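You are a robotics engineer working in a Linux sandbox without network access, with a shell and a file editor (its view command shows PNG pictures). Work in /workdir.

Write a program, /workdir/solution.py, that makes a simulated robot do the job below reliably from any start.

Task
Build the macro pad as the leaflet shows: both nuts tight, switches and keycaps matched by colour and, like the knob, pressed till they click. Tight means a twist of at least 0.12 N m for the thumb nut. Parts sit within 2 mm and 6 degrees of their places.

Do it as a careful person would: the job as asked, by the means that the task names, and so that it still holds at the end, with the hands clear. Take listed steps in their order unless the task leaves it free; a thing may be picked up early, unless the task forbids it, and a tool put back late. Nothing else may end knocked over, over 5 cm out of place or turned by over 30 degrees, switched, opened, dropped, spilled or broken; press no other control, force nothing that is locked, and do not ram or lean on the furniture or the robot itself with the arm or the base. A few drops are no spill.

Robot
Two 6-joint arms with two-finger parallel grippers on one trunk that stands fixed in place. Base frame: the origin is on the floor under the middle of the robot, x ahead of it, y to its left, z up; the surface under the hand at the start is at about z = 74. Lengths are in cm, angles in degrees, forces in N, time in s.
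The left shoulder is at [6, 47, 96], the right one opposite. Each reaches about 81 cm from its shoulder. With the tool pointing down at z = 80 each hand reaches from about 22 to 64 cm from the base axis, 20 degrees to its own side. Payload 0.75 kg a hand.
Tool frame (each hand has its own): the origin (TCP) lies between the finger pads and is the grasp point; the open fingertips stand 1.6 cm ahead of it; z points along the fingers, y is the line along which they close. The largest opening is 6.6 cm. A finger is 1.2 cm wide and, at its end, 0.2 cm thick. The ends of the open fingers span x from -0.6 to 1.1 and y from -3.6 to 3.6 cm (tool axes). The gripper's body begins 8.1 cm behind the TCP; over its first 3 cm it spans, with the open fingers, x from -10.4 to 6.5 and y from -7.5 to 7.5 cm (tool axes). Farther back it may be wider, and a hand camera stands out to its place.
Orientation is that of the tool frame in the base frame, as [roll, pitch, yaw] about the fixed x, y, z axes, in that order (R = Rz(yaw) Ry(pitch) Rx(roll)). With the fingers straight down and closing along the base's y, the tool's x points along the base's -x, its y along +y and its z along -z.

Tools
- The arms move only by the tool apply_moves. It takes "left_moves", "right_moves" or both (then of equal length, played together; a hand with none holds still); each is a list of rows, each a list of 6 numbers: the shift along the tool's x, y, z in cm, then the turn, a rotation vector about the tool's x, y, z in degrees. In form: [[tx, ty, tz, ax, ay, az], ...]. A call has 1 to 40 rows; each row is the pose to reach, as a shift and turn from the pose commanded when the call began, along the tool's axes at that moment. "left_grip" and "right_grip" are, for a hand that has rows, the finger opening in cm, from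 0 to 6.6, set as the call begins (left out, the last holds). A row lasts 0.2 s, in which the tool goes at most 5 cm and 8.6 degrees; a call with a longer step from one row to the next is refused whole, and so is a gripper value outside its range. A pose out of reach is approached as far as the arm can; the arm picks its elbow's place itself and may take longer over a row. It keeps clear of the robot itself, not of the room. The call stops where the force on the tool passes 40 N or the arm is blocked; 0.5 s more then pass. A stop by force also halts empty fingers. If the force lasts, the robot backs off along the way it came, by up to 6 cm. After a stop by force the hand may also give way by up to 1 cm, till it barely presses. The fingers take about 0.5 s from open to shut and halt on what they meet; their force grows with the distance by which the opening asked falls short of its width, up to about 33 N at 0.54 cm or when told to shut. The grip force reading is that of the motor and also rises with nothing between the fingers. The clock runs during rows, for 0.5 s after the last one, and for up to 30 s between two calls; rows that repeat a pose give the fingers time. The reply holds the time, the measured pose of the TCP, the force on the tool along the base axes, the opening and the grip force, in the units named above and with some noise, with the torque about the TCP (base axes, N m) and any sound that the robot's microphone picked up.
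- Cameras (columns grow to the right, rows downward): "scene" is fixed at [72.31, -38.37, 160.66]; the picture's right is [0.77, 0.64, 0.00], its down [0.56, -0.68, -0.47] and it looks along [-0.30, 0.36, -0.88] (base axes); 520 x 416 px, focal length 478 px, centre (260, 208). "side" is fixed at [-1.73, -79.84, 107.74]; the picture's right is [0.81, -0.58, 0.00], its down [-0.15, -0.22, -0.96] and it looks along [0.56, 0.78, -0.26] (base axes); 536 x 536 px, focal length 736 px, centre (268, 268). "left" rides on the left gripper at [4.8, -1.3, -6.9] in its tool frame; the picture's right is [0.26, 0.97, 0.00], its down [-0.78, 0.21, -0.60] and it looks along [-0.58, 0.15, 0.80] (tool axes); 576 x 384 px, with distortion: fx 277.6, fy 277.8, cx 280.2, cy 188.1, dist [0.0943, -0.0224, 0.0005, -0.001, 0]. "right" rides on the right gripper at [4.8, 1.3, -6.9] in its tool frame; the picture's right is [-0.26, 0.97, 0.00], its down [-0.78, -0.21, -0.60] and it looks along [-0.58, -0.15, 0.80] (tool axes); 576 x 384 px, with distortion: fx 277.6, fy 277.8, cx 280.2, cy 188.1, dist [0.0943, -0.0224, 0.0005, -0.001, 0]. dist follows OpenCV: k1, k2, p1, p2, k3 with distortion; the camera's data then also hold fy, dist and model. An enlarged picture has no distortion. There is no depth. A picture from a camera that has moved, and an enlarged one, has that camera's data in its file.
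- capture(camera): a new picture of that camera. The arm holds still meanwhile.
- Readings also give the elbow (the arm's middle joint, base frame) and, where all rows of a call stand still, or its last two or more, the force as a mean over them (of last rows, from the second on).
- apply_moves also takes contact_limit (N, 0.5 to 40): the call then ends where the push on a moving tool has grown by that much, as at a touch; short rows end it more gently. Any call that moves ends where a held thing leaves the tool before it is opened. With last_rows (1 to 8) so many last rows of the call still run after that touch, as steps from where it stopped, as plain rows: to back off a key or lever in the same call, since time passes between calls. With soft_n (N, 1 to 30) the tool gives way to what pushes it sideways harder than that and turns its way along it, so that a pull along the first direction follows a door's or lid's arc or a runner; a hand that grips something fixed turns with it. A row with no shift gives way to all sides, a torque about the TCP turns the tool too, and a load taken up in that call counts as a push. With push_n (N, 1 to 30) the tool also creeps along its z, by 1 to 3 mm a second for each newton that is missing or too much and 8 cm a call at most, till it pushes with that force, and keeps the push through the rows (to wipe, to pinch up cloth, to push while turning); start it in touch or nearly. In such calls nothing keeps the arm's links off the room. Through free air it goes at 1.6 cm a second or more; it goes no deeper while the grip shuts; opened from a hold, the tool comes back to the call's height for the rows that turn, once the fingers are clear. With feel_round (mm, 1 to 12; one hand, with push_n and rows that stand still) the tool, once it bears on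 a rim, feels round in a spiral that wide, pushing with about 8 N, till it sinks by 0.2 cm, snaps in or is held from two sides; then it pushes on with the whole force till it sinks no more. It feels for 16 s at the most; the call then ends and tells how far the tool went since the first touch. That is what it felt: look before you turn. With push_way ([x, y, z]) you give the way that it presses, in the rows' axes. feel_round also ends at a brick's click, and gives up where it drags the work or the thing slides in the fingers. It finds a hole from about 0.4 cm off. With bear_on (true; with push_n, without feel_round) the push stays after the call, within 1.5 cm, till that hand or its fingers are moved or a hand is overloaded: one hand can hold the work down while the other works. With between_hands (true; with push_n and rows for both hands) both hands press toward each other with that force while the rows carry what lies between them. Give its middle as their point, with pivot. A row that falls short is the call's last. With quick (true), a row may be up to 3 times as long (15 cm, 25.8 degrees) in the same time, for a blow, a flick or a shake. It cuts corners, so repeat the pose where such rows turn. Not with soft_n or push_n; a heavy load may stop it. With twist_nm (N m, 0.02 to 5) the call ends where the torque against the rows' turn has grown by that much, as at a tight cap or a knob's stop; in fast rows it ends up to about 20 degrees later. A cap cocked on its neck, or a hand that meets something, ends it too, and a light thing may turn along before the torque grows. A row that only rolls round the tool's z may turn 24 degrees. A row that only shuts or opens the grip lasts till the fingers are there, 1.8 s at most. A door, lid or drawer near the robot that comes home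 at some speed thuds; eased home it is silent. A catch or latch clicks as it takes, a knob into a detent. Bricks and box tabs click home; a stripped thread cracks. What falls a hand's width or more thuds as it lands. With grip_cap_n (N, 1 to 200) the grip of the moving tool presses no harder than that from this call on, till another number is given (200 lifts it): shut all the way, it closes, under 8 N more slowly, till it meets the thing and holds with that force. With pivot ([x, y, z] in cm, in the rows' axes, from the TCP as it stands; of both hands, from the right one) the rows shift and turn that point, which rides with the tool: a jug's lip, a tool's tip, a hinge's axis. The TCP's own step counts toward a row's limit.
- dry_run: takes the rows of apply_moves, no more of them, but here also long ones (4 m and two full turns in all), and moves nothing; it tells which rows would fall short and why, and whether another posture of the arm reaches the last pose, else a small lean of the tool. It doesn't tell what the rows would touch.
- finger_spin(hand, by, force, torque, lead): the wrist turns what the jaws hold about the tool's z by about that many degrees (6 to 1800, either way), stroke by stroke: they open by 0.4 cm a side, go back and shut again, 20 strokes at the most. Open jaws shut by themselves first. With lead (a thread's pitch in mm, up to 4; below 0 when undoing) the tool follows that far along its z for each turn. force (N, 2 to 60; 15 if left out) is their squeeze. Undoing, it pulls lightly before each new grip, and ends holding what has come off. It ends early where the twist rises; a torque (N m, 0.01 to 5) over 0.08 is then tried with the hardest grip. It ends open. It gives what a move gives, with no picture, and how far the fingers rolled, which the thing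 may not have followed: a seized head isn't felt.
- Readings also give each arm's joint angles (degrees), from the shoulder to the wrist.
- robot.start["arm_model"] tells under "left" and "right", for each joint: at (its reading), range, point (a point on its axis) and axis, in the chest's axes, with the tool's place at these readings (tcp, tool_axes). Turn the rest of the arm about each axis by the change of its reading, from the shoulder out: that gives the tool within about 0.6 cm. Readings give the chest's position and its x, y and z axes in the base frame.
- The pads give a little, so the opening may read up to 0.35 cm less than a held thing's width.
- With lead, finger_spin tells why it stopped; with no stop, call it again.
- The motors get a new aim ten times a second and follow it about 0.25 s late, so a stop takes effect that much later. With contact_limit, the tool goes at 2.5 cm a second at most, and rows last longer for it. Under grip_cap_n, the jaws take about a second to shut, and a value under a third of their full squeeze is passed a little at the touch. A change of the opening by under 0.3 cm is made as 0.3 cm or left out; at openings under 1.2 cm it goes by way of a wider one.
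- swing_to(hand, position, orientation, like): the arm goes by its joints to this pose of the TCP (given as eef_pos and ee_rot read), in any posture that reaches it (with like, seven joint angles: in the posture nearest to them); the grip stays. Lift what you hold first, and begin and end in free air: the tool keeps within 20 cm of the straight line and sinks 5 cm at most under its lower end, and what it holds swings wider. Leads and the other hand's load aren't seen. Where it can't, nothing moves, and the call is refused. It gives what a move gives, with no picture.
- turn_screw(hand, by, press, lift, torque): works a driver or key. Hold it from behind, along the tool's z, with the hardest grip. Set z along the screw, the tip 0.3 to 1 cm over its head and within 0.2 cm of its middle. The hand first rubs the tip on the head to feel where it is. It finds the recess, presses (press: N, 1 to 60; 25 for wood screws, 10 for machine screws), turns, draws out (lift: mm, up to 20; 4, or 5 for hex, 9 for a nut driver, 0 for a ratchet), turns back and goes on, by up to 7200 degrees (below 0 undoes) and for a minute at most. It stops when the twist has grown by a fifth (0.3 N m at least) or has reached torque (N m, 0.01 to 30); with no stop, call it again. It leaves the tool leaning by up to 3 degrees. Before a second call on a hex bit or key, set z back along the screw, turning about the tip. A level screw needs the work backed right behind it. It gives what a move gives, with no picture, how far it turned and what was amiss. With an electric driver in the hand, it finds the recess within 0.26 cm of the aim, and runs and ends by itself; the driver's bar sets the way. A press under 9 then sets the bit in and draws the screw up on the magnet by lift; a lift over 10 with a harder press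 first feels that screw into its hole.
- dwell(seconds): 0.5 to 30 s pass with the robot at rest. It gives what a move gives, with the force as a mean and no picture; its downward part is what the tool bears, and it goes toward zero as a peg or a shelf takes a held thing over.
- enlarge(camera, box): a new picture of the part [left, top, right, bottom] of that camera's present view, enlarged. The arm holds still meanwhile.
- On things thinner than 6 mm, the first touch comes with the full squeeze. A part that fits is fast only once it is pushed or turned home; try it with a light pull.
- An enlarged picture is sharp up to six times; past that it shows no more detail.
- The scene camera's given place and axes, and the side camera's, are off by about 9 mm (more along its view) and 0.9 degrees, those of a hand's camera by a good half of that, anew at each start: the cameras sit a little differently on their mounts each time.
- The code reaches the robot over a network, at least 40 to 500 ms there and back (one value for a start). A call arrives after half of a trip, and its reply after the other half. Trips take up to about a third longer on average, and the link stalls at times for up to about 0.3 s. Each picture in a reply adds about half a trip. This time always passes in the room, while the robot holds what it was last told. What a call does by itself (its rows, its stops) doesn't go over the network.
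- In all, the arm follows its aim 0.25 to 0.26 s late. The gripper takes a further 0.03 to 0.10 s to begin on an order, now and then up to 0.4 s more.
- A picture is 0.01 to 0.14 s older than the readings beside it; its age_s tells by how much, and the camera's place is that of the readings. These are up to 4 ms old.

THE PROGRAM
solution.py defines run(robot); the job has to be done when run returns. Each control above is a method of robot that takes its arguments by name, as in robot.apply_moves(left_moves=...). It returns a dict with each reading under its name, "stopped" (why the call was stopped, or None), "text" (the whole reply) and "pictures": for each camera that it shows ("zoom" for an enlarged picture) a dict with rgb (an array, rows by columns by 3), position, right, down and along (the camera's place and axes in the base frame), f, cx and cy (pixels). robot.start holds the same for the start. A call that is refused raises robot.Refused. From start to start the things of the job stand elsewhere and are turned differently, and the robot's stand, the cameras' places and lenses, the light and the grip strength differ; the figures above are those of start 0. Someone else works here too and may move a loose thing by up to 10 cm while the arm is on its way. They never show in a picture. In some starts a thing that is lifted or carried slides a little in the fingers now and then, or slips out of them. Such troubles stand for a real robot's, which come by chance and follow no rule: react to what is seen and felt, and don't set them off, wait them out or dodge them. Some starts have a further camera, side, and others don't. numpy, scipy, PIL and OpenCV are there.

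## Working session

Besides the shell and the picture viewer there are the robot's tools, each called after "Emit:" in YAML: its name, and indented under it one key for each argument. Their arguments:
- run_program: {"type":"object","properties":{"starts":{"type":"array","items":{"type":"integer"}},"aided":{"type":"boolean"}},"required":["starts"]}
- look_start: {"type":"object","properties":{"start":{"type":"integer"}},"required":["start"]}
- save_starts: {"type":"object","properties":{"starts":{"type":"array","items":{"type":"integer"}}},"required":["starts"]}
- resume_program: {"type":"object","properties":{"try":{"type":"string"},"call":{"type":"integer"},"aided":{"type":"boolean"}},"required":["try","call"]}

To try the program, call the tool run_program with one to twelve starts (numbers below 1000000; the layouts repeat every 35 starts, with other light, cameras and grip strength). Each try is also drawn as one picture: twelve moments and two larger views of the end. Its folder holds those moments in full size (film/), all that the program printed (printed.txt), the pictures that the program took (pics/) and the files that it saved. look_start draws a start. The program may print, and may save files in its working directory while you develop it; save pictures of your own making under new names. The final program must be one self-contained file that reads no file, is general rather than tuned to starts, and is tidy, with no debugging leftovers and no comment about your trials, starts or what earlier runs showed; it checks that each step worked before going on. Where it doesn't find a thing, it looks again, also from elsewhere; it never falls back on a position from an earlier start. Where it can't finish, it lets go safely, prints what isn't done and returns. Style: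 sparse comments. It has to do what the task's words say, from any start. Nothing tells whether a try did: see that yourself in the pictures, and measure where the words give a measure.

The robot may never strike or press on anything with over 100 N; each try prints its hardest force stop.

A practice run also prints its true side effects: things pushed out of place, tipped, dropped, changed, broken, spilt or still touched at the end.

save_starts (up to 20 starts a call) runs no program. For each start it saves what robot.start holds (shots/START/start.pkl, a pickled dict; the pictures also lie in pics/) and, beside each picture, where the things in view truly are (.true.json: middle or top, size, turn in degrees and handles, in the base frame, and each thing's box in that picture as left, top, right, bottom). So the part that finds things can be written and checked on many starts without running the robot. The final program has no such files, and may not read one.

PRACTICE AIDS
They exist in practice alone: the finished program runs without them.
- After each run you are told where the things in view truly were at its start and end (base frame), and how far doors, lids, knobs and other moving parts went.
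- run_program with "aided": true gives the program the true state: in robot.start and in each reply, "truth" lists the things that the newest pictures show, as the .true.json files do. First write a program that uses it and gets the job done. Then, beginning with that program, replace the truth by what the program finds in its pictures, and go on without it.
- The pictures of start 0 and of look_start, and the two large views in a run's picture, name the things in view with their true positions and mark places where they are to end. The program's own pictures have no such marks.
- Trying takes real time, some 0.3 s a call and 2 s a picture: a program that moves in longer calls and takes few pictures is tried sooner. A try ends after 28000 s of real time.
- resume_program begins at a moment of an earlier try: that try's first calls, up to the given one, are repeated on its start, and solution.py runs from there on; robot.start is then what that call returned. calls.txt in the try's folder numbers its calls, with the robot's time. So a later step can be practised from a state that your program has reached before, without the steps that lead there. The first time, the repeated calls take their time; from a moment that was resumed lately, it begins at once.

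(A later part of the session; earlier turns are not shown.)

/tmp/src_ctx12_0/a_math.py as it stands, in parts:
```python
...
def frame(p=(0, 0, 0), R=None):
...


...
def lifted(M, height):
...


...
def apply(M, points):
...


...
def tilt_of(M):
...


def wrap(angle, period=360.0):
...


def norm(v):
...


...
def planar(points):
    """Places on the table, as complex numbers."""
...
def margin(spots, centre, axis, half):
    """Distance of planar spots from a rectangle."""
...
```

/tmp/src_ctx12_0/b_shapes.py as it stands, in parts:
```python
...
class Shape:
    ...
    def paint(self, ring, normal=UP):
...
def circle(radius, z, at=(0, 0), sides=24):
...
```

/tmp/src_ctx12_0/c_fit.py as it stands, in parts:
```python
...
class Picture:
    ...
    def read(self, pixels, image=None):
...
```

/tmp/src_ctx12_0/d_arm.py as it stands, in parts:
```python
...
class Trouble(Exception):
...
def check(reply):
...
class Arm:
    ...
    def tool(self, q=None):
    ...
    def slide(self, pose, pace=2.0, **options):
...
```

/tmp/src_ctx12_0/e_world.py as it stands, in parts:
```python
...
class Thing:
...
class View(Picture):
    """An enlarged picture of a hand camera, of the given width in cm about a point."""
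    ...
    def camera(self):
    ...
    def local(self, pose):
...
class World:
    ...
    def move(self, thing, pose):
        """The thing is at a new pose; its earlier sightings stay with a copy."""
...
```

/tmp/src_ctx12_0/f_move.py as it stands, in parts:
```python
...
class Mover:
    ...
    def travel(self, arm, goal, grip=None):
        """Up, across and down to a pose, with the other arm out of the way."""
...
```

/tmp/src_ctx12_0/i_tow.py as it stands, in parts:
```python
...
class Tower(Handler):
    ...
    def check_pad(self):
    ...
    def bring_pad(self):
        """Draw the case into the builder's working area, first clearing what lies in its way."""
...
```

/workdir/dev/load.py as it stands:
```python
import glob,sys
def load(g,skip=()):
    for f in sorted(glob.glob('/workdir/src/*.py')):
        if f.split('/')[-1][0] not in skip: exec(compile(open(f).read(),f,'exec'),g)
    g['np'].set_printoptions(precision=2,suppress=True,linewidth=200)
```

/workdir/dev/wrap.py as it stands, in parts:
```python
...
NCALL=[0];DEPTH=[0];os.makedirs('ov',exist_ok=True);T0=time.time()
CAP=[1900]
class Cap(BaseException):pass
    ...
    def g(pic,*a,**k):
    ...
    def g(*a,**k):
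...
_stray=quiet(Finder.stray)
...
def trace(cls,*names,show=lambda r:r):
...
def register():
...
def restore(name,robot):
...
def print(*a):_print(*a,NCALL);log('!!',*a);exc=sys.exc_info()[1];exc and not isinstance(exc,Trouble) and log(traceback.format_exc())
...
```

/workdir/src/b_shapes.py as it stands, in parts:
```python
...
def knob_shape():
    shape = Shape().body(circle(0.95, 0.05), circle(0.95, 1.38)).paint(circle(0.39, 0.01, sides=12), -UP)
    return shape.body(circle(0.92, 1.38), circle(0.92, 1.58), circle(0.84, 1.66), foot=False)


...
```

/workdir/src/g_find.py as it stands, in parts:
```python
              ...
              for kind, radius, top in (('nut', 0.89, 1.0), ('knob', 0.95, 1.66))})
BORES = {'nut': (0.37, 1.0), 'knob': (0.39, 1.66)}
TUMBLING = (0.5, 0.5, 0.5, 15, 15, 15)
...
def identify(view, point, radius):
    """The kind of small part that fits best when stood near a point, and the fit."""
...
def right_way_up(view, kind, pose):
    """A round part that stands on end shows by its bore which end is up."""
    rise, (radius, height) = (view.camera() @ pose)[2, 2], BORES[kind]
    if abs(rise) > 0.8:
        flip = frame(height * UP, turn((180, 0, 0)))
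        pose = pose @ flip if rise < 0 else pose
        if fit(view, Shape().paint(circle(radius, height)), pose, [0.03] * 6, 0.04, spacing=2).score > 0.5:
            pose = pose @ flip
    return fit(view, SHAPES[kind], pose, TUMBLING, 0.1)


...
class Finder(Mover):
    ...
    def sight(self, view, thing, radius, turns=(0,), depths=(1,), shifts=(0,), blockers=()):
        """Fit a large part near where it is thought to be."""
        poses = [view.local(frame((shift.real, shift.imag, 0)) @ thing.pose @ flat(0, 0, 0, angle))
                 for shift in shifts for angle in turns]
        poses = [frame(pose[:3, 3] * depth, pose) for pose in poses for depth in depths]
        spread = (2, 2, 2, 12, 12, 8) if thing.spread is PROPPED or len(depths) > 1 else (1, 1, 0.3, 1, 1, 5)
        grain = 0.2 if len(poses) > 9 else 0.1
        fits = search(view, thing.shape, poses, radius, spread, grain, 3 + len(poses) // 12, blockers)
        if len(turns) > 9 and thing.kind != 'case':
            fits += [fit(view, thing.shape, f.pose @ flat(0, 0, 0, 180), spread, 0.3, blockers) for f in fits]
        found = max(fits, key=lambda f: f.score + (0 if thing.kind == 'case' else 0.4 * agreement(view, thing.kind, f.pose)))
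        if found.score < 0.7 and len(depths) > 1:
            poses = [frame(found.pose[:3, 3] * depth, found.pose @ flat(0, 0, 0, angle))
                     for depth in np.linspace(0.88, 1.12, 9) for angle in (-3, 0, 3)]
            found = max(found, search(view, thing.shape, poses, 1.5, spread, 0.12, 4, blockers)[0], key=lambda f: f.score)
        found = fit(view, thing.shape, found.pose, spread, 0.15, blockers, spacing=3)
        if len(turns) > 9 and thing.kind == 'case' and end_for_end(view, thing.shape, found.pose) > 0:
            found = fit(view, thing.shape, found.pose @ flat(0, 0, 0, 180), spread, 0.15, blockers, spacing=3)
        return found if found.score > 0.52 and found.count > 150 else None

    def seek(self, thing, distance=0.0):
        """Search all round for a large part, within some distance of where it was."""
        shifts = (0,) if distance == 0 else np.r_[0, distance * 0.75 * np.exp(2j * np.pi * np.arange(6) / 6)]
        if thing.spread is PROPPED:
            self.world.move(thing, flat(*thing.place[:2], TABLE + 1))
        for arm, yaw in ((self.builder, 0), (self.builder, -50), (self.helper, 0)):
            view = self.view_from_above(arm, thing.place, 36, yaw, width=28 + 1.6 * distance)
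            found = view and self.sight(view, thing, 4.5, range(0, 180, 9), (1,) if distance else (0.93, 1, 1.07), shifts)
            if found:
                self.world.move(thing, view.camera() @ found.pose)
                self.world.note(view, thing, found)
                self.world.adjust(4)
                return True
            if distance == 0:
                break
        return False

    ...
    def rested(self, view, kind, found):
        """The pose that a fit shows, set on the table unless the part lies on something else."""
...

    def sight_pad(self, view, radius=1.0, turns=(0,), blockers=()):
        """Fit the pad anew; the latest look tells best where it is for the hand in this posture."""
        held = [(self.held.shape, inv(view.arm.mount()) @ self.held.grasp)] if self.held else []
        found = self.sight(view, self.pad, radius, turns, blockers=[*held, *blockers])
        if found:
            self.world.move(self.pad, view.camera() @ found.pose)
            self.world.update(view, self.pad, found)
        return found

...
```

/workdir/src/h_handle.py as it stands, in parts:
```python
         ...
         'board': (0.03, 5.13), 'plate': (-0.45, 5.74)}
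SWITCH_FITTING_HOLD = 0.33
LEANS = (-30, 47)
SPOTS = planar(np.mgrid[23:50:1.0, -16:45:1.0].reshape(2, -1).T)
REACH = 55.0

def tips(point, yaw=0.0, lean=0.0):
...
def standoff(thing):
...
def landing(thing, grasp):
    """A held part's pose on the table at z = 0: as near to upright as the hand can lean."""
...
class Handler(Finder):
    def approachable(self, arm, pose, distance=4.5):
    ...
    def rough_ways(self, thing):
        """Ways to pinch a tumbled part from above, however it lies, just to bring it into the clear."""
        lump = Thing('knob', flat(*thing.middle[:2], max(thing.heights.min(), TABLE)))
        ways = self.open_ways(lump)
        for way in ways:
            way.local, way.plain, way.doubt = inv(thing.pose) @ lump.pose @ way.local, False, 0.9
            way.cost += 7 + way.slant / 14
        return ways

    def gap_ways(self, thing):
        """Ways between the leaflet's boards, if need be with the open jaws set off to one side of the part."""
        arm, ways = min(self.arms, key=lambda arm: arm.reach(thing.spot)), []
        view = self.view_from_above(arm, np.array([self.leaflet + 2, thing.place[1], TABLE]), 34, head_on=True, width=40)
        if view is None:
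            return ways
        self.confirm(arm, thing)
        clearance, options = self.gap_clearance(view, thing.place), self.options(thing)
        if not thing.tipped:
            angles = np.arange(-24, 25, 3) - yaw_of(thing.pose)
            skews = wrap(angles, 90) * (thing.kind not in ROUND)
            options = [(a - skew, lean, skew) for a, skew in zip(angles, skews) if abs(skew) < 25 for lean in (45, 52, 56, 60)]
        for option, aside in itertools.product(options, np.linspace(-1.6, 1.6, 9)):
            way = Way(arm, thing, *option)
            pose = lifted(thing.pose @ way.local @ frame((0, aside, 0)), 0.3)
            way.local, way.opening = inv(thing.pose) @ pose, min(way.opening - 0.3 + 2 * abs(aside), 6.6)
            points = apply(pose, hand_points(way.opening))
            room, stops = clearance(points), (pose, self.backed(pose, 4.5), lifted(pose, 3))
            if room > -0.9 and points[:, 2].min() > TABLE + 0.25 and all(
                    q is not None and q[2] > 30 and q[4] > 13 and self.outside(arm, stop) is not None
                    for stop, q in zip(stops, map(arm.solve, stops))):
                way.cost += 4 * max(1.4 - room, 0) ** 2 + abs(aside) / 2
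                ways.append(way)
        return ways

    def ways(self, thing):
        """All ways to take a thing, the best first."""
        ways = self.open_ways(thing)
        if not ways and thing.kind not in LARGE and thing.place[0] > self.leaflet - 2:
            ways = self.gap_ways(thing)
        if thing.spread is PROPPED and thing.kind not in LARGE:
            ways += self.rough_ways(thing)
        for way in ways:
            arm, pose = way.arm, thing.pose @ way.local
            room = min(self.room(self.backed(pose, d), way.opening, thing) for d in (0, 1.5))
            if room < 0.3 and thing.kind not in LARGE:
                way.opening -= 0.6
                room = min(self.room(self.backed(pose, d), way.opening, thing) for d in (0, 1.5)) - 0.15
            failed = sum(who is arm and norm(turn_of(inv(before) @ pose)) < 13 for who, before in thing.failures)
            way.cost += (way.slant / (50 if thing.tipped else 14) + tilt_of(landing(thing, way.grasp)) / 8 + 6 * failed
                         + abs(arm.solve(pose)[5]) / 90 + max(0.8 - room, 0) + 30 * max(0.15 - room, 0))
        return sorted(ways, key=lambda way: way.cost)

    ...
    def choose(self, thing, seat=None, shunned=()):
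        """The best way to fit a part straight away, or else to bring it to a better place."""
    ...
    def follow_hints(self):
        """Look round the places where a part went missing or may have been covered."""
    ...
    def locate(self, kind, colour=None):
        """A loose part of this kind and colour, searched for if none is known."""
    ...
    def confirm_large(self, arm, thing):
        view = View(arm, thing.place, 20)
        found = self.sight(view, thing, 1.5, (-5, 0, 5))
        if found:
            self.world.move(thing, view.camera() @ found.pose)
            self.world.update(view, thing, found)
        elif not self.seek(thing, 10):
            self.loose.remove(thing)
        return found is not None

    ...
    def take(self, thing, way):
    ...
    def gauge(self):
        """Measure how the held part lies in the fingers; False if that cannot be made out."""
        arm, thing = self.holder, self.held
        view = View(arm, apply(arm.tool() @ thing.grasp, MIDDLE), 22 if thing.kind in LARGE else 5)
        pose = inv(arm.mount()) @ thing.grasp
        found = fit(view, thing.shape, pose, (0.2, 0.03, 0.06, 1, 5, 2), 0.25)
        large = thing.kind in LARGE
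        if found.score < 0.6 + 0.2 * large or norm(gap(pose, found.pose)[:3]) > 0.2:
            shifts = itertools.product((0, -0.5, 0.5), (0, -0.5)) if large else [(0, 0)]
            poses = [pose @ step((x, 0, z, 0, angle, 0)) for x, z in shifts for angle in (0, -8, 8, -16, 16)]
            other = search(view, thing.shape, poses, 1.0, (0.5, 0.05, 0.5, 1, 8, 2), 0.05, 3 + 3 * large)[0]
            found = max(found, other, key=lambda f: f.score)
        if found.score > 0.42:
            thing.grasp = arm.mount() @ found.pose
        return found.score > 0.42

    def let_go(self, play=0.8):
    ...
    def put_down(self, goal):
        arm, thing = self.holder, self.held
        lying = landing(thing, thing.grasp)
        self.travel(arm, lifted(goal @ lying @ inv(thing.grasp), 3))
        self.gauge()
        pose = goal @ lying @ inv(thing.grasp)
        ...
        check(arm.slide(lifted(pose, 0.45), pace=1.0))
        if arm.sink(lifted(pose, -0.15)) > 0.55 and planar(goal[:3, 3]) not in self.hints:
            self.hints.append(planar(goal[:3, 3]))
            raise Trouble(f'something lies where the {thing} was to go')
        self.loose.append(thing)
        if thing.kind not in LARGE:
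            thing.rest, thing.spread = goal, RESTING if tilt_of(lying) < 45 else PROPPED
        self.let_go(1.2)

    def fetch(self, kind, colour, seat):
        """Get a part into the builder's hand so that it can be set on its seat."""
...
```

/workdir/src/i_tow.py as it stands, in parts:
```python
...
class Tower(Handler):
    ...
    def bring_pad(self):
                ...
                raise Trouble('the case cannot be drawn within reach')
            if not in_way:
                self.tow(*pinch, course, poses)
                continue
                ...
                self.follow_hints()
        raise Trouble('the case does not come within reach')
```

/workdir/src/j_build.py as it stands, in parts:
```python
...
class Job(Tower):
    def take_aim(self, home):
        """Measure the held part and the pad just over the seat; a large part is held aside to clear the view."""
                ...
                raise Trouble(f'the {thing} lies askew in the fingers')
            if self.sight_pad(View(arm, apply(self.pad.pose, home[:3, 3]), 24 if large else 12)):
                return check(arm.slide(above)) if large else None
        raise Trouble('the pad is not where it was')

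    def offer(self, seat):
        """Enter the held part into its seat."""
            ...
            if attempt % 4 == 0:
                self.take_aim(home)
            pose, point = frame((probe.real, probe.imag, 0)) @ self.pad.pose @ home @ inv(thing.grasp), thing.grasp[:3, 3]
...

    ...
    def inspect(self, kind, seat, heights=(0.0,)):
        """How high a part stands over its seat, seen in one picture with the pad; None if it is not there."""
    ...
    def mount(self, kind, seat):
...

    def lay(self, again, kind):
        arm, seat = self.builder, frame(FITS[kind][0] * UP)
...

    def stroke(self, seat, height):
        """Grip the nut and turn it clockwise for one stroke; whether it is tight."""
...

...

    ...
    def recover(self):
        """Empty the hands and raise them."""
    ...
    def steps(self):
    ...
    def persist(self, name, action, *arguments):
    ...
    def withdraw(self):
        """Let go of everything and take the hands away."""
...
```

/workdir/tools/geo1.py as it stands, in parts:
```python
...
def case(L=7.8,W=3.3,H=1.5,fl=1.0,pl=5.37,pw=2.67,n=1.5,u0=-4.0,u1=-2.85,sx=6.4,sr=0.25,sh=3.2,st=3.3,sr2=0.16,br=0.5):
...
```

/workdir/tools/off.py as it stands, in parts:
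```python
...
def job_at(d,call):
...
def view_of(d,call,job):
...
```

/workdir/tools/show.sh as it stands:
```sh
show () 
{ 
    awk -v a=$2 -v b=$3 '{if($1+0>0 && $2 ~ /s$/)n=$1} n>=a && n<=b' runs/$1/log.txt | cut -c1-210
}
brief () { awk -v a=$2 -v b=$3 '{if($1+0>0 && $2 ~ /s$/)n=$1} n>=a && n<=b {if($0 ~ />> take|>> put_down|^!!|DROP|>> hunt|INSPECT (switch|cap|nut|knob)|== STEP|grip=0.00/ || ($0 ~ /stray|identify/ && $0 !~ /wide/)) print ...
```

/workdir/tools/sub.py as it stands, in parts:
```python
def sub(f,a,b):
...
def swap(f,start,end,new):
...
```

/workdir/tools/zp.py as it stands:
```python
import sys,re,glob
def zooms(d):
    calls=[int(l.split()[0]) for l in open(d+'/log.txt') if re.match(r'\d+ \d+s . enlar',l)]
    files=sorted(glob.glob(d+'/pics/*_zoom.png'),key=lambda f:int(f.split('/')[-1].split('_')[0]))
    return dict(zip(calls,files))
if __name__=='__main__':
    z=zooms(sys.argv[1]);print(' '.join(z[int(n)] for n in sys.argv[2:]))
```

```bash
cd /workdir && cat > /tmp/e4.py <<'EOF'
from sub import *
sub('b', "paint(circle(0.39, 0.01, sides=12), -UP)", "paint(circle(0.33, 0.01, sides=12), -UP)")
sub('g', "BORES = {'nut': (0.37, 1.0), 'knob': (0.39, 1.66)}", "BORES = {'nut': (0.37, 1.0, 0.5), 'knob': (0.33, 1.66, 0.15)}")
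sub('g', "rise, (radius, height) = ", "rise, (radius, height, enough) = ")
sub('g', "[0.03] * 6, 0.04, spacing=2).score > 0.5:", "[0.04] * 6, 0.04, spacing=2).score > enough:")
sub('g', "        if len(turns) > 9 and thing.kind != 'case':\n", "        if thing.kind != 'case':\n")
sub('g', "(1,) if distance else (0.93, 1, 1.07), shifts)", "(0.95, 1) if distance else (0.93, 1, 1.07), shifts)")
sub('g', "    def sight_pad(self, view, radius=1.0, turns=(0,), blockers=()):", "    def sight_pad(self, view, radius=1.0, turns=(0,), blockers=(), play=0.0):")
sub('g', """        if found:
            self.world.move(self.pad, view.camera() @ found.pose)
""", """        if found and norm(gap(view.local(self.pad.pose), found.pose) * (1, 1, 0, 0, 0, 0.1)) >= play:
            self.world.move(self.pad, view.camera() @ found.pose)
""")
sub('h', "            way.cost += 7 + way.slant / 14\n", "            way.cost += 7 + way.slant / 14 + tilt_of(thing.pose) / 8\n")
sub('h', "SWITCH_FITTING_HOLD = 0.33\n", """SWITCH_FITTING_HOLD = 0.33
# The web between two of the plate's holes and the board's encoder: where the fingertips go, and the width.
HANDLES = {'plate': ([(x, 0, 0.1) for x in (-1.3, 1.3)], 1.7), 'board': ([(*ENCODER, 0.6)], 1.25)}
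""")
sub('h', "    def gap_ways(self, thing):", '''    def inner_ways(self, thing):
        """Ways to lift a large part whose sides are hemmed in."""
        (spots, width), ways = HANDLES[thing.kind], []
        for arm, spot, angle, lean in itertools.product(self.arms, spots, (0, 180), (0, 14, -14)):
            way = Way(arm, thing, angle, lean)
            way.local, way.cost = lifted(tips(spot, angle, lean), abs(lean) / 110), 4 - 5 * len(thing.failures)
            way.grasp, way.plain, way.low, way.width, way.opening = inv(way.local), False, 0.1, width, width + 1.1
            ways += [way] * self.approachable(arm, thing.pose @ way.local, standoff(thing))
        return ways

    def gap_ways(self, thing):''')
sub('h', """        if thing.spread is PROPPED and thing.kind not in LARGE:
            ways += self.rough_ways(thing)
""", """        if thing.spread is PROPPED:
            ways += self.inner_ways(thing) if thing.kind in LARGE else self.rough_ways(thing)
""")
swap('h', "    def fetch(self, kind, colour, seat):", None, '''    def carry_off(self, thing, shunned=()):
        way = self.choose(thing, shunned=shunned)
        if self.take(thing, way):
            self.put_down(way.goal)
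        else:
            self.follow_hints()

    def fetch(self, kind, colour, seat):
        """Get a part into the builder's hand so that it can be set on its seat."""
        for _ in range(14):
            thing = self.locate(kind, colour)
            way = self.choose(thing, seat)
            if kind in LARGE and way.goal is None:
                # The part will hide most of the case, so look now, in the posture of the fitting.
                self.travel(way.arm, lifted(self.pad.pose @ seat @ inv(way.grasp), 7), 6.6)
                self.sight_pad(View(way.arm, self.pad.place + RIM * UP, 22))
            if self.take(thing, way):
                if way.goal is None:
                    return thing
                self.put_down(way.goal)
        raise Trouble(f'the {kind} cannot be got hold of')
''')
swap('i_tow', "            if not in_way:\n", "        raise Trouble('the case does not come", '''            if in_way:
                self.carry_off(in_way[0], [Thing('case', pose) for pose in poses])
            else:
                self.tow(*pinch, course, poses)
''')
sub('j_build', "    def take_aim(self, home):", "    def take_aim(self, home, first):")
sub('j_build', "24 if large else 12)):\n", "24 if large else 12), play=0.35 * (large and first)):\n")
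sub('j_build', "self.take_aim(home)", "self.take_aim(home, attempt == 0)")
swap('j_build', "    def lay(self, again, kind):", "    def stroke(", '''    def uncover(self, kind):
        """Find a large part anew, and carry it off if it lies on the case."""
        thing = self.locate(kind)
        if not self.seek(thing, 10):
            self.loose.remove(thing)
        for _ in range(4):
            thing = self.locate(kind)
            if self.pad.margin(thing.rim()).min() < -0.3:
                self.carry_off(thing)

    def lay(self, again, kind):
        arm, seat = self.builder, frame(FITS[kind][0] * UP)
        if again:
            self.uncover(kind)
            self.check_pad()
        self.bring_pad()
        thing = self.fetch(kind, None, seat)
        self.hints.append(thing.spot)
        self.offer(seat)
        self.let_go(0.7)
        self.loose.append(thing)
        for _ in range(2):
            check(arm.slide(lifted(arm.tool(), 4)))
            height = self.inspect(kind, seat)
            if height is not None and height < 0.3:
                self.loose.remove(thing)
                self.stage += 1
                return self.mount(kind, seat)
        raise Trouble(f'the {kind} does not lie flat in its place')

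''')
EOF
PYTHONPATH=tools python /tmp/e4.py; cat > /tmp/t5.py <<'EOF'
exec(open('/workdir/tools/off.py').read())
for d,call,mid in(('206',774,(37.2,7.7,75)),('206',795,(36.9,8,75)),('206',801,(36.9,8,75)),('206',815,(36.9,8,75)),('211',661,(38.1,7.7,75)),('211',683,(38.2,7.7,75)),('211',699,(38.2,7.7,75)),('211',727,(38.2,7.7,75)),('213',690,(34.1,5,75)),('213',796,(34.2,5,75)),('213',917,(34.2,5,75))):
    d='runs/050_start'+d;job=job_at(d,call);v=view_of(d,call,job)
    f=_stray(job,v,'knob',None,np.array(mid,float),1.5);P=job.rested(v,'knob',f);k,g=identify(v,np.array(mid)*(1,1,0)+TABLE*UP,1.5)
    print(d,call,round(f.score,2),round(tilt_of(P)),apply(P,MIDDLE),k,round(g.score,2))
EOF
python /tmp/t5.py; . tools/show.sh; brief 050_start208 716 790 | head -24; brief 050_start212 732 990 | head -60
```

```text
runs/050_start206 774 0.64 180 [37.4   7.71 75.06] knob 0.45
runs/050_start206 795 0.59 180 [37.01  8.09 75.06] knob 0.42
runs/050_start206 801 0.59 180 [37.04  8.08 75.06] knob 0.41
runs/050_start206 815 0.57 180 [37.02  8.11 75.06] knob 0.4
runs/050_start211 661 0.62 180 [38.23  7.77 75.06] knob 0.51
runs/050_start211 683 0.47 180 [38.32  7.83 75.06] nut 0.37
runs/050_start211 699 0.48 180 [38.31  7.8  75.06] knob 0.37
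runs/050_start211 727 0.51 180 [38.34  7.84 75.06] nut 0.37
runs/050_start213 690 0.5 180 [33.87  4.98 75.06] knob 0.42
runs/050_start213 796 0.57 180 [33.89  4.96 75.06] knob 0.43
runs/050_start213 917 0.54 180 [33.91  4.99 75.06] knob 0.43
716: 716 1151s l apply 3r grip=0.00 -> [33.76, 4.03, 81.1] F[3.5, -4.9, -2.7] Tz0.05 w0.0 g20.3 
716: ## DROP orange cap [32.43 4.11 80.93] 
716: !! the orange cap: injected drop
723: INSPECT cap 0.48 [-0.01 -0.01 0.01 -4.72 -0.28 -1.03] 
727: >> take orange cap way(left a270 l0 sl0 p1 o3.1 c0.3 None) [991]
729: identify cap 0.5 185  0.51 -0.65
729: stray orange cap 0.85 [29.85 5.63 74.56] tilt 179 
729: >> take orange cap way(left a300 l0 sl0 p0 o3.2 c7.0 [30. 6.]) [994]
731: identify cap 0.46 182  0.51 -0.62
731: stray orange cap 0.89 [29.83 5.64 74.56] tilt 180 
735: 735 1185s l apply 3r grip=0.00 -> [30.44, 4.57, 75.9] F[-2.0, 4.6, 3.7] Tz-0.06 w2.32 g27.9 
736: >> put_down [1002]
748: >> take orange cap way(left a0 l0 sl0 p1 o3.1 c0.0 None) [1014]
750: identify cap 0.46 177  0.51 -0.63
750: stray orange cap 0.89 [30.13 5.91 74.55] tilt 180 
750: >> take orange cap way(left a300 l0 sl0 p0 o3.2 c7.0 [30. 6.]) [1017]
752: identify cap 0.4 200  0.51 -0.64
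752: stray orange cap 0.89 [30.14 5.91 74.55] tilt 180 
759: 759 1219s l apply 3r grip=0.00 -> [30.83, 4.67, 75.91] F[-0.2, -0.8, 4.0] Tz0.07 w1.72 g28.7 
760: >> put_down [1027]
772: >> take orange cap way(left a0 l0 sl0 p1 o3.1 c0.0 None) [1040]
774: identify cap 0.47 182  0.51 -0.63
774: stray orange cap 0.88 [30.16 6.03 74.56] tilt 179 
774: >> take orange cap way(left a300 l0 sl0 p0 o3.2 c7.0 [30. 6.]) [1044]
732: 732 1134s l apply 3r grip=0.00 -> [43.43, 12.95, 81.91] F[4.5, -3.8, -1.1] Tz0.06 w0.0 g24.9 
732: ## DROP yellow cap [42.32 11.84 81.8 ] over pad
732: !! the yellow cap: injected drop
739: INSPECT cap 0.41 [-0.01 -0.01 0.01 -4.12 0.02 -0.55] 
743: >> take yellow cap way(left a270 l0 sl0 p1 o3.1 c0.5 None) [1059]
745: identify cap 0.7 192  0.16 -0.9 
745: stray yellow cap 0.71 [39.23 8.48 74.6 ] tilt 1 
750: 750 1161s l apply 3r grip=0.00 -> [39.21, 7.78, 75.71] F[0.1, -0.3, 3.6] Tz0.03 w1.68 g32.9 
846: INSPECT cap 0.32 [-0.02 -0.01 0.08 -4.75 0.27 0.05] 
846: !! the yellow cap: the cap is not in its place
852: INSPECT cap 0.35 [ 0.02 -0.06 0.51 1.48 0.53 0.34] 
856: >> hunt cap yellow [1243]
913: >> take yellow cap way(left a270 l0 sl0 p1 o3.1 c0.1 None) [1317]
916: identify nut 0.3 226 [-0.16 -0.1 -0.08 0.21 -0.2 3.86] 
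916: stray yellow cap 0.91 [47.07 21.01 74.56] tilt 179 
916: >> take yellow cap way(left a330 l0 sl0 p0 o3.2 c7.0 [48. 19.]) [1326]
918: identify cap 0.52 207  0.14 -0.86
918: stray yellow cap 0.91 [47.07 21.03 74.55] tilt 180 
923: 923 1380s l apply 3r grip=0.00 -> [47.28, 20.19, 76.08] F[-4.4, 1.4, 6.9] Tz0.02 w1.71 g33.5 
924: >> put_down [1338]
928: !! the yellow cap: something lies where the yellow cap was to go
930: >> put_down [1350]
943: INSPECT cap 0.31 [ 0.01 -0.06 0.44 -2.88 1.2 1.23] 
943: >> take yellow cap way(left a0 l0 sl0 p1 o3.1 c0.0 None) [1368]
945: identify cap 0.44 172  0.15 -0.84
945: stray yellow cap 0.92 [38.66 25.63 74.56] tilt 179 
945: >> take yellow cap way(left a330 l0 sl0 p0 o3.2 c7.0 [38. 26.]) [1371]
947: identify cap 0.46 180  0.16 -0.87
947: stray yellow cap 0.92 [38.63 25.63 74.57] tilt 179 
951: 951 1427s l apply 3r grip=0.00 -> [38.85, 24.93, 75.82] F[-0.9, 1.2, 2.2] Tz-0.01 w1.71 g33.4 
952: >> put_down [1380]
960: >> take yellow cap way(left a0 l0 sl0 p1 o3.1 c0.0 None) [1391]
962: identify cap 0.39 209  0.17 -0.86
962: stray yellow cap 0.9 [37.74 26.11 74.56] tilt 179 
962: >> take yellow cap way(left a330 l0 sl0 p0 o3.2 c7.0 [38. 26.]) [1394]
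964: identify cap 0.46 199  0.16 -0.86
964: stray yellow cap 0.9 [37.74 26.08 74.56] tilt 179 
968: 968 1453s l apply 3r grip=0.00 -> [38.13, 25.37, 75.87] F[1.1, 0.2, 2.7] Tz0.03 w1.71 g33.1 
969: >> put_down [1402]
978: >> take yellow cap way(left a0 l0 sl0 p1 o3.1 c0.0 None) [1413]
980: identify cap 0.46 195  0.15 -0.85
980: stray yellow cap 0.92 [38.57 25.99 74.56] tilt 179 
980: >> take yellow cap way(left a330 l0 sl0 p0 o3.2 c7.0 [38. 26.]) [1416]
982: identify cap 0.51 182  0.16 -0.86
982: stray yellow cap 0.92 [38.61 25.97 74.56] tilt 179 
986: 986 1480s l apply 3r grip=0.00 -> [38.89, 25.27, 75.88] F[-0.5, 0.6, 4.6] Tz0.05 w1.71 g33.1 
987: >> put_down [1424]
```

```bash
cd /workdir && PYTHONPATH=tools python -c "
from sub import *
sub('h','max(rival, self.bar - 0.05)','max(rival, self.bar - 0.11)')"; . tools/show.sh; show 050_start212 750 847 | cut -c1-160 | grep -v "apply 2r ->" | head -70; show 050_start210 786 797 | cut -c1-200
```

```text
750 1161s l apply 3r grip=0.00 -> [39.21, 7.78, 75.71] F[0.1, -0.3, 3.6] Tz0.03 w1.68 g32.9 
751 1162s l apply 5r -> [39.21, 7.93, 78.52] F[0.7, -0.9, -3.6] Tz0.04 w1.68 g33.3 
<< take True
>> offer  [1069]
752 1165s l apply 12r -> [44.45, 14.11, 81.83] F[5.5, -6.4, -0.8] Tz0.08 w1.68 g32.7 
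753 1165s l enlar camera=left box=[197, 104, 356, 209] 
      fit cap 0.45 256 [ 0.05  0.    0.01  0.76  8.13 -0.13] 
      search cap 0.45 258 [ 0.   -0.01  0.13  0.6   7.35 -0.28] 
754 1165s l enlar camera=left box=[138, 18, 419, 206] 
      search pad 0.73 914 [ 0.   -0.02  0.02 -0.06  0.07 -0.01] 
      fit pad 0.73 1528 [-0.   -0.    0.   -0.01  0.01  0.  ] 
      EMPTY cap 0.48 [ 0.01 -0.01 -0.07 -3.42 -0.82 -0.7 ]
755 1167s l apply 6r -> [44.19, 14.29, 79.48] F[4.3, -4.6, -2.4] Tz0.01 w1.68 g32.6 
      sink 0.41 [-0.11  0.01 -0.41] [ 0.35  0.37 -0.02]
762 1174s l apply 4r -> [44.21, 14.34, 79.26] F[-0.7, 0.8, -3.4] Tz0.05 w1.68 g32.9 
      sink 0.38 [-0.04  0.05 -0.38] [0.08 0.31 0.12]
771 1184s l apply 4r -> [44.2, 14.28, 79.41] F[-0.1, -0.4, -3.7] Tz0.07 w1.68 g32.7 
      sink 0.41 [-0.07  0.09 -0.41] [0.11 0.73 0.11]
780 1193s l apply 4r -> [44.24, 14.34, 79.41] F[0.3, 0.0, -3.0] Tz-0.04 w1.68 g33.0 
      sink 0.4 [-0.14  0.12 -0.4 ] [-0.11  0.64  0.01]
789 1203s l apply 9r -> [44.13, 14.39, 82.05] F[0.8, 0.0, -2.1] Tz0.06 w1.68 g33.1 
790 1203s l enlar camera=left box=[197, 108, 354, 212] 
      fit cap 0.44 258 [ 0.01  0.01 -0.01  0.57  0.14  0.07] 
      search cap 0.45 214 [  0.26   0.16   0.38   0.11 -18.58  -1.12] 
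791 1203s l enlar camera=left box=[140, 11, 422, 199] 
      search pad 0.72 1015 [ 0.05  0.06 -0.01  0.19 -0.07 -0.01] 
      fit pad 0.72 1688 [ 0.    0.   -0.    0.03 -0.05 -0.01] 
      EMPTY cap 0.31 [-0.01 -0.01  0.02 -1.36  2.34 -0.47]
792 1205s l apply 7r -> [44.48, 14.27, 79.09] F[-5.0, 4.9, 1.6] Tz-0.04 w1.68 g32.9 
      sink 0.43 [ 0.12 -0.09 -0.43] [-0.16 -0.27  0.07]
801 1214s l apply 4r -> [44.42, 14.31, 78.89] F[-6.5, 5.9, -0.2] Tz-0.05 w1.68 g32.9 
      sink 0.68 [ 0.05 -0.18 -0.68] [-0.39 -0.32  0.02]
807 1220s l apply 4r -> [44.43, 14.27, 78.86] F[-7.2, 5.9, -1.6] Tz-0.05 w1.68 g33.1 
      sink 0.41 [ 0.07 -0.03 -0.41] [-0.08 -0.11 -0.07]
815 1228s l apply 4r -> [44.51, 14.28, 78.62] F[-4.1, 5.9, -2.2] Tz-0.04 w1.68 g32.5 
      sink 0.4 [-0.06  0.25 -0.4 ] [-0.26  0.57 -0.01]
826 1241s l apply 9r -> [44.31, 13.87, 81.48] F[-0.5, -0.1, -3.5] Tz0.03 w1.68 g33.2 
827 1241s l enlar camera=left box=[199, 117, 359, 223] 
      fit cap 0.43 212 [-0.01 -0.01  0.02 -0.48  0.21 -0.41] 
      search cap 0.46 247 [-0.34 -0.16 -0.43  0.03 19.56  0.75] 
828 1241s l enlar camera=left box=[147, 43, 422, 226] 
      search pad 0.72 714 [ 0.35 -0.03  0.02 -0.06  0.01 -1.54] 
      fit pad 0.72 1190 [ 0.   -0.   -0.   -0.04 -0.   -0.01] 
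      EMPTY cap 0.75 [ 0.01  0.    0.66 -0.4   0.08  1.46]
829 1243s l apply 7r -> [44.35, 13.85, 79.77] F[5.1, -3.6, -2.5] Tz0.03 w1.68 g33.0 
      sink 0.23 [-0.05  0.03 -0.23] [ 0.55 -0.35 -0.16]
<< offer 
840 1254s l apply 4r -> [44.43, 14.08, 79.03] F[-2.6, 2.7, 12.8] Tz0.04 w1.68 g32.8 
841 1256s l apply 4r -> [44.44, 14.07, 79.03] F[-2.2, 1.9, 18.6] Tz0.03 w1.68 g33.2 
843 1258s l apply 2r grip=2.63 -> [44.41, 14.2, 79.06] F[0.8, -0.8, -0.7] Tz-0.01 w2.7 g0.0 
844 1260s l apply 7r -> [44.07, 14.43, 82.56] F[4.3, -4.3, -2.4] Tz0.02 w2.7 g0.0 
845 1262s l apply 7r grip=3.00 -> [44.75, 13.94, 83.32] F[-3.9, 4.0, 0.1] Tz-0.01 w3.0 g0.2 
846 1262s l enlar camera=left box=[156, 25, 397, 186] 
      search pad 0.74 806 [ 0.01 -0.    0.01 -0.12  0.04  0.07] 
      fit pad 0.73 1346 [ 0.   -0.   -0.   -0.01  0.    0.  ] 
   INSPECT cap 0.32 [-0.02 -0.01  0.08 -4.75  0.27  0.05] 
   INSPECT stem 0.46 [-0.    0.    0.09  0.55 -0.23 -0.96] 
!! the yellow cap: the cap is not in its place
>> recover [1231]
847 1263s l apply 1r -> [44.71, 13.96, 83.33] F[0.5, 0.2, -0.4] Tz0.01 w3.0 g0.0 
786 1282s r apply 11r -> [57.22, -10.74, 76.69] F[-6.2, -3.8, 1.3] Tz-0.02 w3.02 g0.0 
787 1283s r apply 2r -> [57.34, -10.79, 76.78] F[1.9, 0.7, -1.0] Tz0.06 w3.02 g0.1 
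788 1284s r apply 2r -> [57.25, -11.07, 76.8] F[-5.6, -5.0, 1.0] Tz0.1 w3.02 g0.0 
789 1285s r apply 2r -> [57.23, -10.99, 76.28] F[-5.5, -3.8, 1.3] Tz0.01 w3.02 g0.0 
790 1286s r apply 2r -> [57.15, -10.99, 75.99] F[-7.8, -4.7, 2.8] Tz0.02 w3.02 g0.0 
      sink -0.05 [ 0.11 -0.03  0.05] [-0.49 -0.61 -0.1 ]
791 1288s r apply 3r grip=0.00 -> [57.18, -10.96, 75.99] F[-4.5, -3.9, 0.7] Tz0.02 w1.71 g29.0 
792 1289s r apply 5r -> [57.31, -10.92, 78.89] F[5.1, 3.8, -2.5] Tz-0.02 w1.71 g28.8 
<< take True
>> put_down  [1110]
793 1295s r apply 25r -> [26.32, 0.98, 79.08] F[0.5, 0.2, 1.4] Tz0.0 w1.71 g28.8 
794 1295s r enlar camera=right box=[220, 118, 357, 209] 
      fit cap 0.86 262 [-0.02  0.01  0.03  0.26  0.58 -0.28] 
795 1297s r apply 6r -> [26.35, 0.98, 76.76] F[1.2, 0.6, 1.8] Tz0.01 w1.71 g28.8 right hand out of reach, approached as far as the arm can: row 6 (row 6: the arm would mee
!! the orange cap: the arm does not get there
>> recover [1118]
796 1298s r apply 1r -> [26.36, 0.98, 76.75] F[0.5, 0.0, -1.3] Tz0.04 w1.71 g29.2 
797 1300s r apply 7r -> [26.5, 0.88, 80.81] F[0.7, -1.1, -2.8] Tz0.02 w1.71 g28.9 
>> put_down  [1120]
```

```bash
cd /workdir && python tools/raw.py /tmp/m.png 3 0.9 050_212:745 050_212:753 050_212:753o 050_212:754o 050_212:827o 050_212:846o; grep -A3 "^795 " runs/050_start210/calls.txt | cut -c1-400 | head; python - <<'EOF'
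import re,glob,numpy as np
S={}
for d in glob.glob('/workdir/runs/049_*')+glob.glob('/workdir/runs/050_*')+glob.glob('/workdir/runs/048_*'):
    L=open(d+'/log.txt').read().split('\n')
    for i,l in enumerate(L):
        if l.startswith('>> offer'):
            k=next((j for j in range(i,min(i+6,len(L))) if re.match(r'\s+fit ',L[j])),None)
            if k is None:continue
            s=[float(L[k].split()[2])]+([float(L[k+1].split()[2])] if 'search '+L[k].split()[1] in L[k+1] else [])
            S.setdefault(L[k].split()[1],[]).append((max(s),d[-12:],L[k-1].split()[0]))
for k,v in S.items():print(k,len(v),np.percentile([x[0] for x in v],[1,5,25,50]).round(2),sorted(v)[:5])
EOF
```

```text
795 1296.9 s apply_moves
796 1297.7 s apply_moves
797 1299.7 s apply_moves
798 1302.4 s apply_moves
board 39 [0.82 0.83 0.87 0.88] [(0.82, '050_start213', '176'), (0.83, '049_start191', '100'), (0.83, '050_start209', '196'), (0.83, '050_start211', '115'), (0.84, '048_start142', '227')]
plate 35 [0.76 0.9  0.92 0.94] [(0.71, '049_start205', '132'), (0.87, '050_start213', '235'), (0.91, '048_start165', '131'), (0.91, '049_start185', '122'), (0.91, '049_start191', '132')]
nut 45 [0.7  0.7  0.72 0.73] [(0.7, '049_start180', '251'), (0.7, '049_start202', '274'), (0.7, '049_start202', '374'), (0.7, '050_start211', '195'), (0.71, '048_start143', '221')]
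switch 158 [0.65 0.68 0.71 0.73] [(0.61, '049_start202', '807'), (0.64, '049_start202', '744'), (0.65, '049_start185', '637'), (0.66, '049_start185', '587'), (0.67, '049_start185', '701')]
cap 135 [0.72 0.75 0.78 0.81] [(0.45, '050_start212', '753'), (0.72, '049_start191', '852'), (0.73, '049_start185', '1014'), (0.73, '049_start185', '890'), (0.73, '049_start191', '1100')]
knob 35 [0.43 0.43 0.48 0.59] [(0.43, '050_start213', '1257'), (0.43, '050_start213', '697'), (0.43, '050_start213', '924'), (0.44, '050_start213', '1144'), (0.44, '050_start213', '804')]
```

View /tmp/m.png

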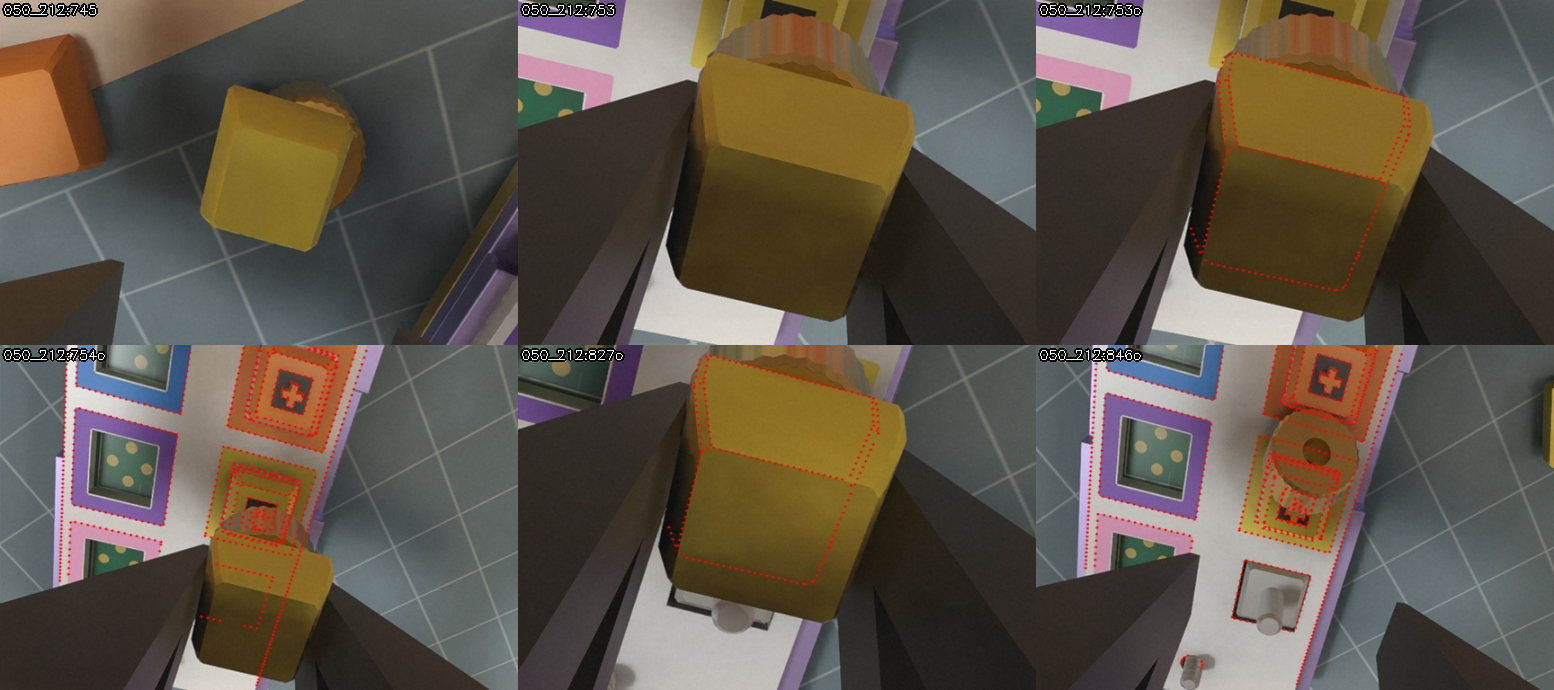

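```bash
cd /workdir && cat > /tmp/e5.py <<'EOF'
from sub import *
sub('h', """        if found.score > 0.42:
            thing.grasp = arm.mount() @ found.pose
        return found.score > 0.42
""", """        if found.score < (0.42 if thing.kind == 'knob' else 0.54):
            return False
        thing.grasp = arm.mount() @ found.pose
        return True
""")
sub('h', """        lying = landing(thing, thing.grasp)
        self.travel(arm, lifted(goal @ lying""", """        lying = landing(thing, thing.grasp)
        self.hints.append(planar(goal[:3, 3]))
        self.travel(arm, lifted(goal @ lying""")
sub('h', """ > 0.55 and planar(goal[:3, 3]) not in self.hints:
            self.hints.append(planar(goal[:3, 3]))
            raise Trouble(f'something lies where the {thing} was to go')
""", """ > 0.55:
            raise Trouble(f'something lies where the {thing} was to go')
        self.hints.pop()
""")
EOF
PYTHONPATH=tools python /tmp/e5.py; cat > dev/resume.py <<'EOF'
import sys; sys.path.insert(0,'/workdir/dev')
from load import load; load(globals()); exec(open('/workdir/dev/wrap.py').read())
trace(Job,'take','put_down','tow','find_large','survey','offer','persist','recover','press','hunt','locate')
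import json,glob
def run(robot):
    # picks the dump whose clock matches the resumed moment
    for f,name in json.load(open('/workdir/dev/resume.json')):
        register();j=pickle.load(open(f,'rb'))[0]
        if np.allclose(j.state['left_eef_pos'],robot.start['left_eef_pos'],atol=0.1):break
    else:raise SystemExit('no dump')
    job=restore(f,robot);CAP[0]=NCALL[0]+500;a=next(s for s in job.steps() if s[0]==name)
    try:
        job.recover();print(job.persist(name,lambda again:a[1](True,*a[2:])));job.withdraw()
    except Cap:print('CAP')
EOF
echo '[["/workdir/runs/050_start217/207_drop.pk","the plate"],["/workdir/runs/050_start207/183_drop.pk","the plate"],["/workdir/runs/050_start213/671_drop.pk","the knob"],["/workdir/runs/050_start211/642_drop.pk","the knob"]]' > dev/resume.json; cp dev/resume.py solution.py; sed -n 205,209p runs/050_start217/calls.txt
```

```text
205 369.6 s apply_moves
206 371.0 s apply_moves
207 372.7 s apply_moves
208 373.8 s apply_moves
209 375.1 s apply_moves
```

Emit:
resume_program:
  try: "050_start217"
  call: 207

```text
start 217: the program ran to its end; ended at 561 s after 100 calls; force stops 0; side effects: none; picture: runs/051_start217/film.png
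truly, at the start (base frame, cm): macro pad case middle [52.7, 7.8, 75.6], turned -95.0 degrees; circuit board middle [40.5, 16.4, 75.3], turned 23.0 degrees; switch plate middle [53.3, 30.8, 75.5], turned -81.0 degrees; thumb nut middle [43.8, 2.7, 74.5], turned 91.0 degrees; thumb nut middle [44.4, -3.2, 74.5], turned -28.0 degrees; pad switch middle [38.0, 2.9, 74.8], turned 93.0 degrees; pad switch middle [40.7, -4.8, 74.8], turned -2.0 degrees; pad switch middle [34.3, -5.9, 74.8], turned -89.0 degrees; pad switch middle [39.8, -28.3, 74.8], turned 158.0 degrees; pad switch middle [59.3, 4.6, 74.8], turned -67.0 degrees; pad switch middle [50.0, -3.9, 74.8], turned -92.0 degrees; pad switch middle [41.9, -8.6, 74.8], turned -42.0 degrees; pad keycap middle [46.5, -9.1, 74.6], turned -78.0 degrees; pad keycap middle [53.4, -7.7, 74.6], turned -55.0 degrees; pad keycap middle [47.8, -18.0, 74.6], turned -113.0 degrees; pad keycap middle [56.0, -15.9, 74.6], turned 26.0 degrees
truly, at the end (base frame, cm): macro pad case middle [39.1, 5.7, 75.6], turned -160.0 degrees; circuit board middle [39.2, 5.5, 76.5], turned -160.0 degrees; switch plate middle [39.1, 5.7, 76.0], turned -160.0 degrees; thumb nut middle [33.0, 11.7, 74.5], turned 34.0 degrees; thumb nut middle [44.4, -3.3, 74.5], turned -27.0 degrees; pad switch middle [27.9, 9.7, 74.8], turned 120.0 degrees; pad switch middle [40.7, -4.8, 74.8], turned -1.0 degrees; pad switch middle [34.3, -5.9, 74.8], turned -89.0 degrees; pad switch middle [39.8, -28.3, 74.8], turned 158.0 degrees; pad switch middle [59.3, 4.6, 74.8], turned -67.0 degrees; pad switch middle [50.0, -3.9, 74.8], turned -92.0 degrees; pad switch middle [41.9, -8.6, 74.8], turned -42.0 degrees; pad keycap middle [46.5, -9.1, 74.6], turned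 -78.0 degrees; pad keycap middle [53.4, -7.7, 74.6], turned -55.0 degrees; pad keycap middle [47.8, -18.0, 74.6], turned -113.0 degrees; pad keycap middle [56.0, -15.9, 74.6], turned 26.0 degrees
the plate: something lies where the plate was to go [229]
True [303]
```

Emit:
resume_program:
  try: "050_start207"
  call: 183

```text
start 207: the program ran to its end; ended at 496 s after 80 calls; force stops 0; side effects: none; picture: runs/052_start207/film.png
truly, at the start (base frame, cm): macro pad case middle [44.9, 5.5, 75.6], turned 98.0 degrees; circuit board middle [33.8, 4.1, 75.3], turned -90.0 degrees; switch plate middle [51.2, 23.6, 75.5], turned -98.0 degrees; thumb nut middle [33.5, 13.2, 74.5], turned 139.0 degrees; thumb nut middle [43.1, -6.0, 74.5], turned 134.0 degrees; pad switch middle [46.4, -15.9, 74.8], turned -68.0 degrees; pad switch middle [28.3, -1.1, 74.8], turned -4.0 degrees; pad switch middle [38.3, -22.9, 74.8], turned -74.0 degrees; pad switch middle [44.6, -32.9, 74.8], turned 90.0 degrees; pad switch middle [33.9, -6.0, 74.8], turned -87.0 degrees; pad switch middle [50.1, -6.9, 74.8], turned 126.0 degrees; pad switch middle [40.6, -15.3, 74.8], turned -68.0 degrees; pad keycap middle [54.9, -0.6, 74.6], turned -94.0 degrees; pad keycap middle [50.3, -15.9, 74.6], turned -150.0 degrees; pad keycap middle [46.9, -19.9, 74.6], turned -114.0 degrees; pad keycap middle [38.4, -18.9, 74.6], turned 176.0 degrees
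truly, at the end (base frame, cm): macro pad case middle [39.9, 8.2, 75.6], turned 57.0 degrees; circuit board middle [39.7, 8.3, 76.5], turned 58.0 degrees; switch plate middle [39.9, 8.1, 76.0], turned 58.0 degrees; thumb nut middle [33.5, 13.2, 74.5], turned 139.0 degrees; thumb nut middle [43.1, -6.0, 74.5], turned 134.0 degrees; pad switch middle [46.4, -15.9, 74.8], turned -68.0 degrees; pad switch middle [28.3, -1.1, 74.8], turned -4.0 degrees; pad switch middle [38.3, -22.9, 74.8], turned -74.0 degrees; pad switch middle [44.6, -32.9, 74.8], turned 90.0 degrees; pad switch middle [33.9, -6.0, 74.8], turned -87.0 degrees; pad switch middle [50.1, -6.9, 74.8], turned 126.0 degrees; pad switch middle [40.6, -15.3, 74.8], turned -68.0 degrees; pad keycap middle [54.9, -0.6, 74.6], turned -94.0 degrees; pad keycap middle [50.3, -15.9, 74.6], turned -150.0 degrees; pad keycap middle [46.9, -19.9, 74.6], turned -114.0 degrees; pad keycap middle [38.4, -18.9, 74.6], turned 176.0 degrees
the plate: the fingers do not get down beside the part [197]
True [259]
```

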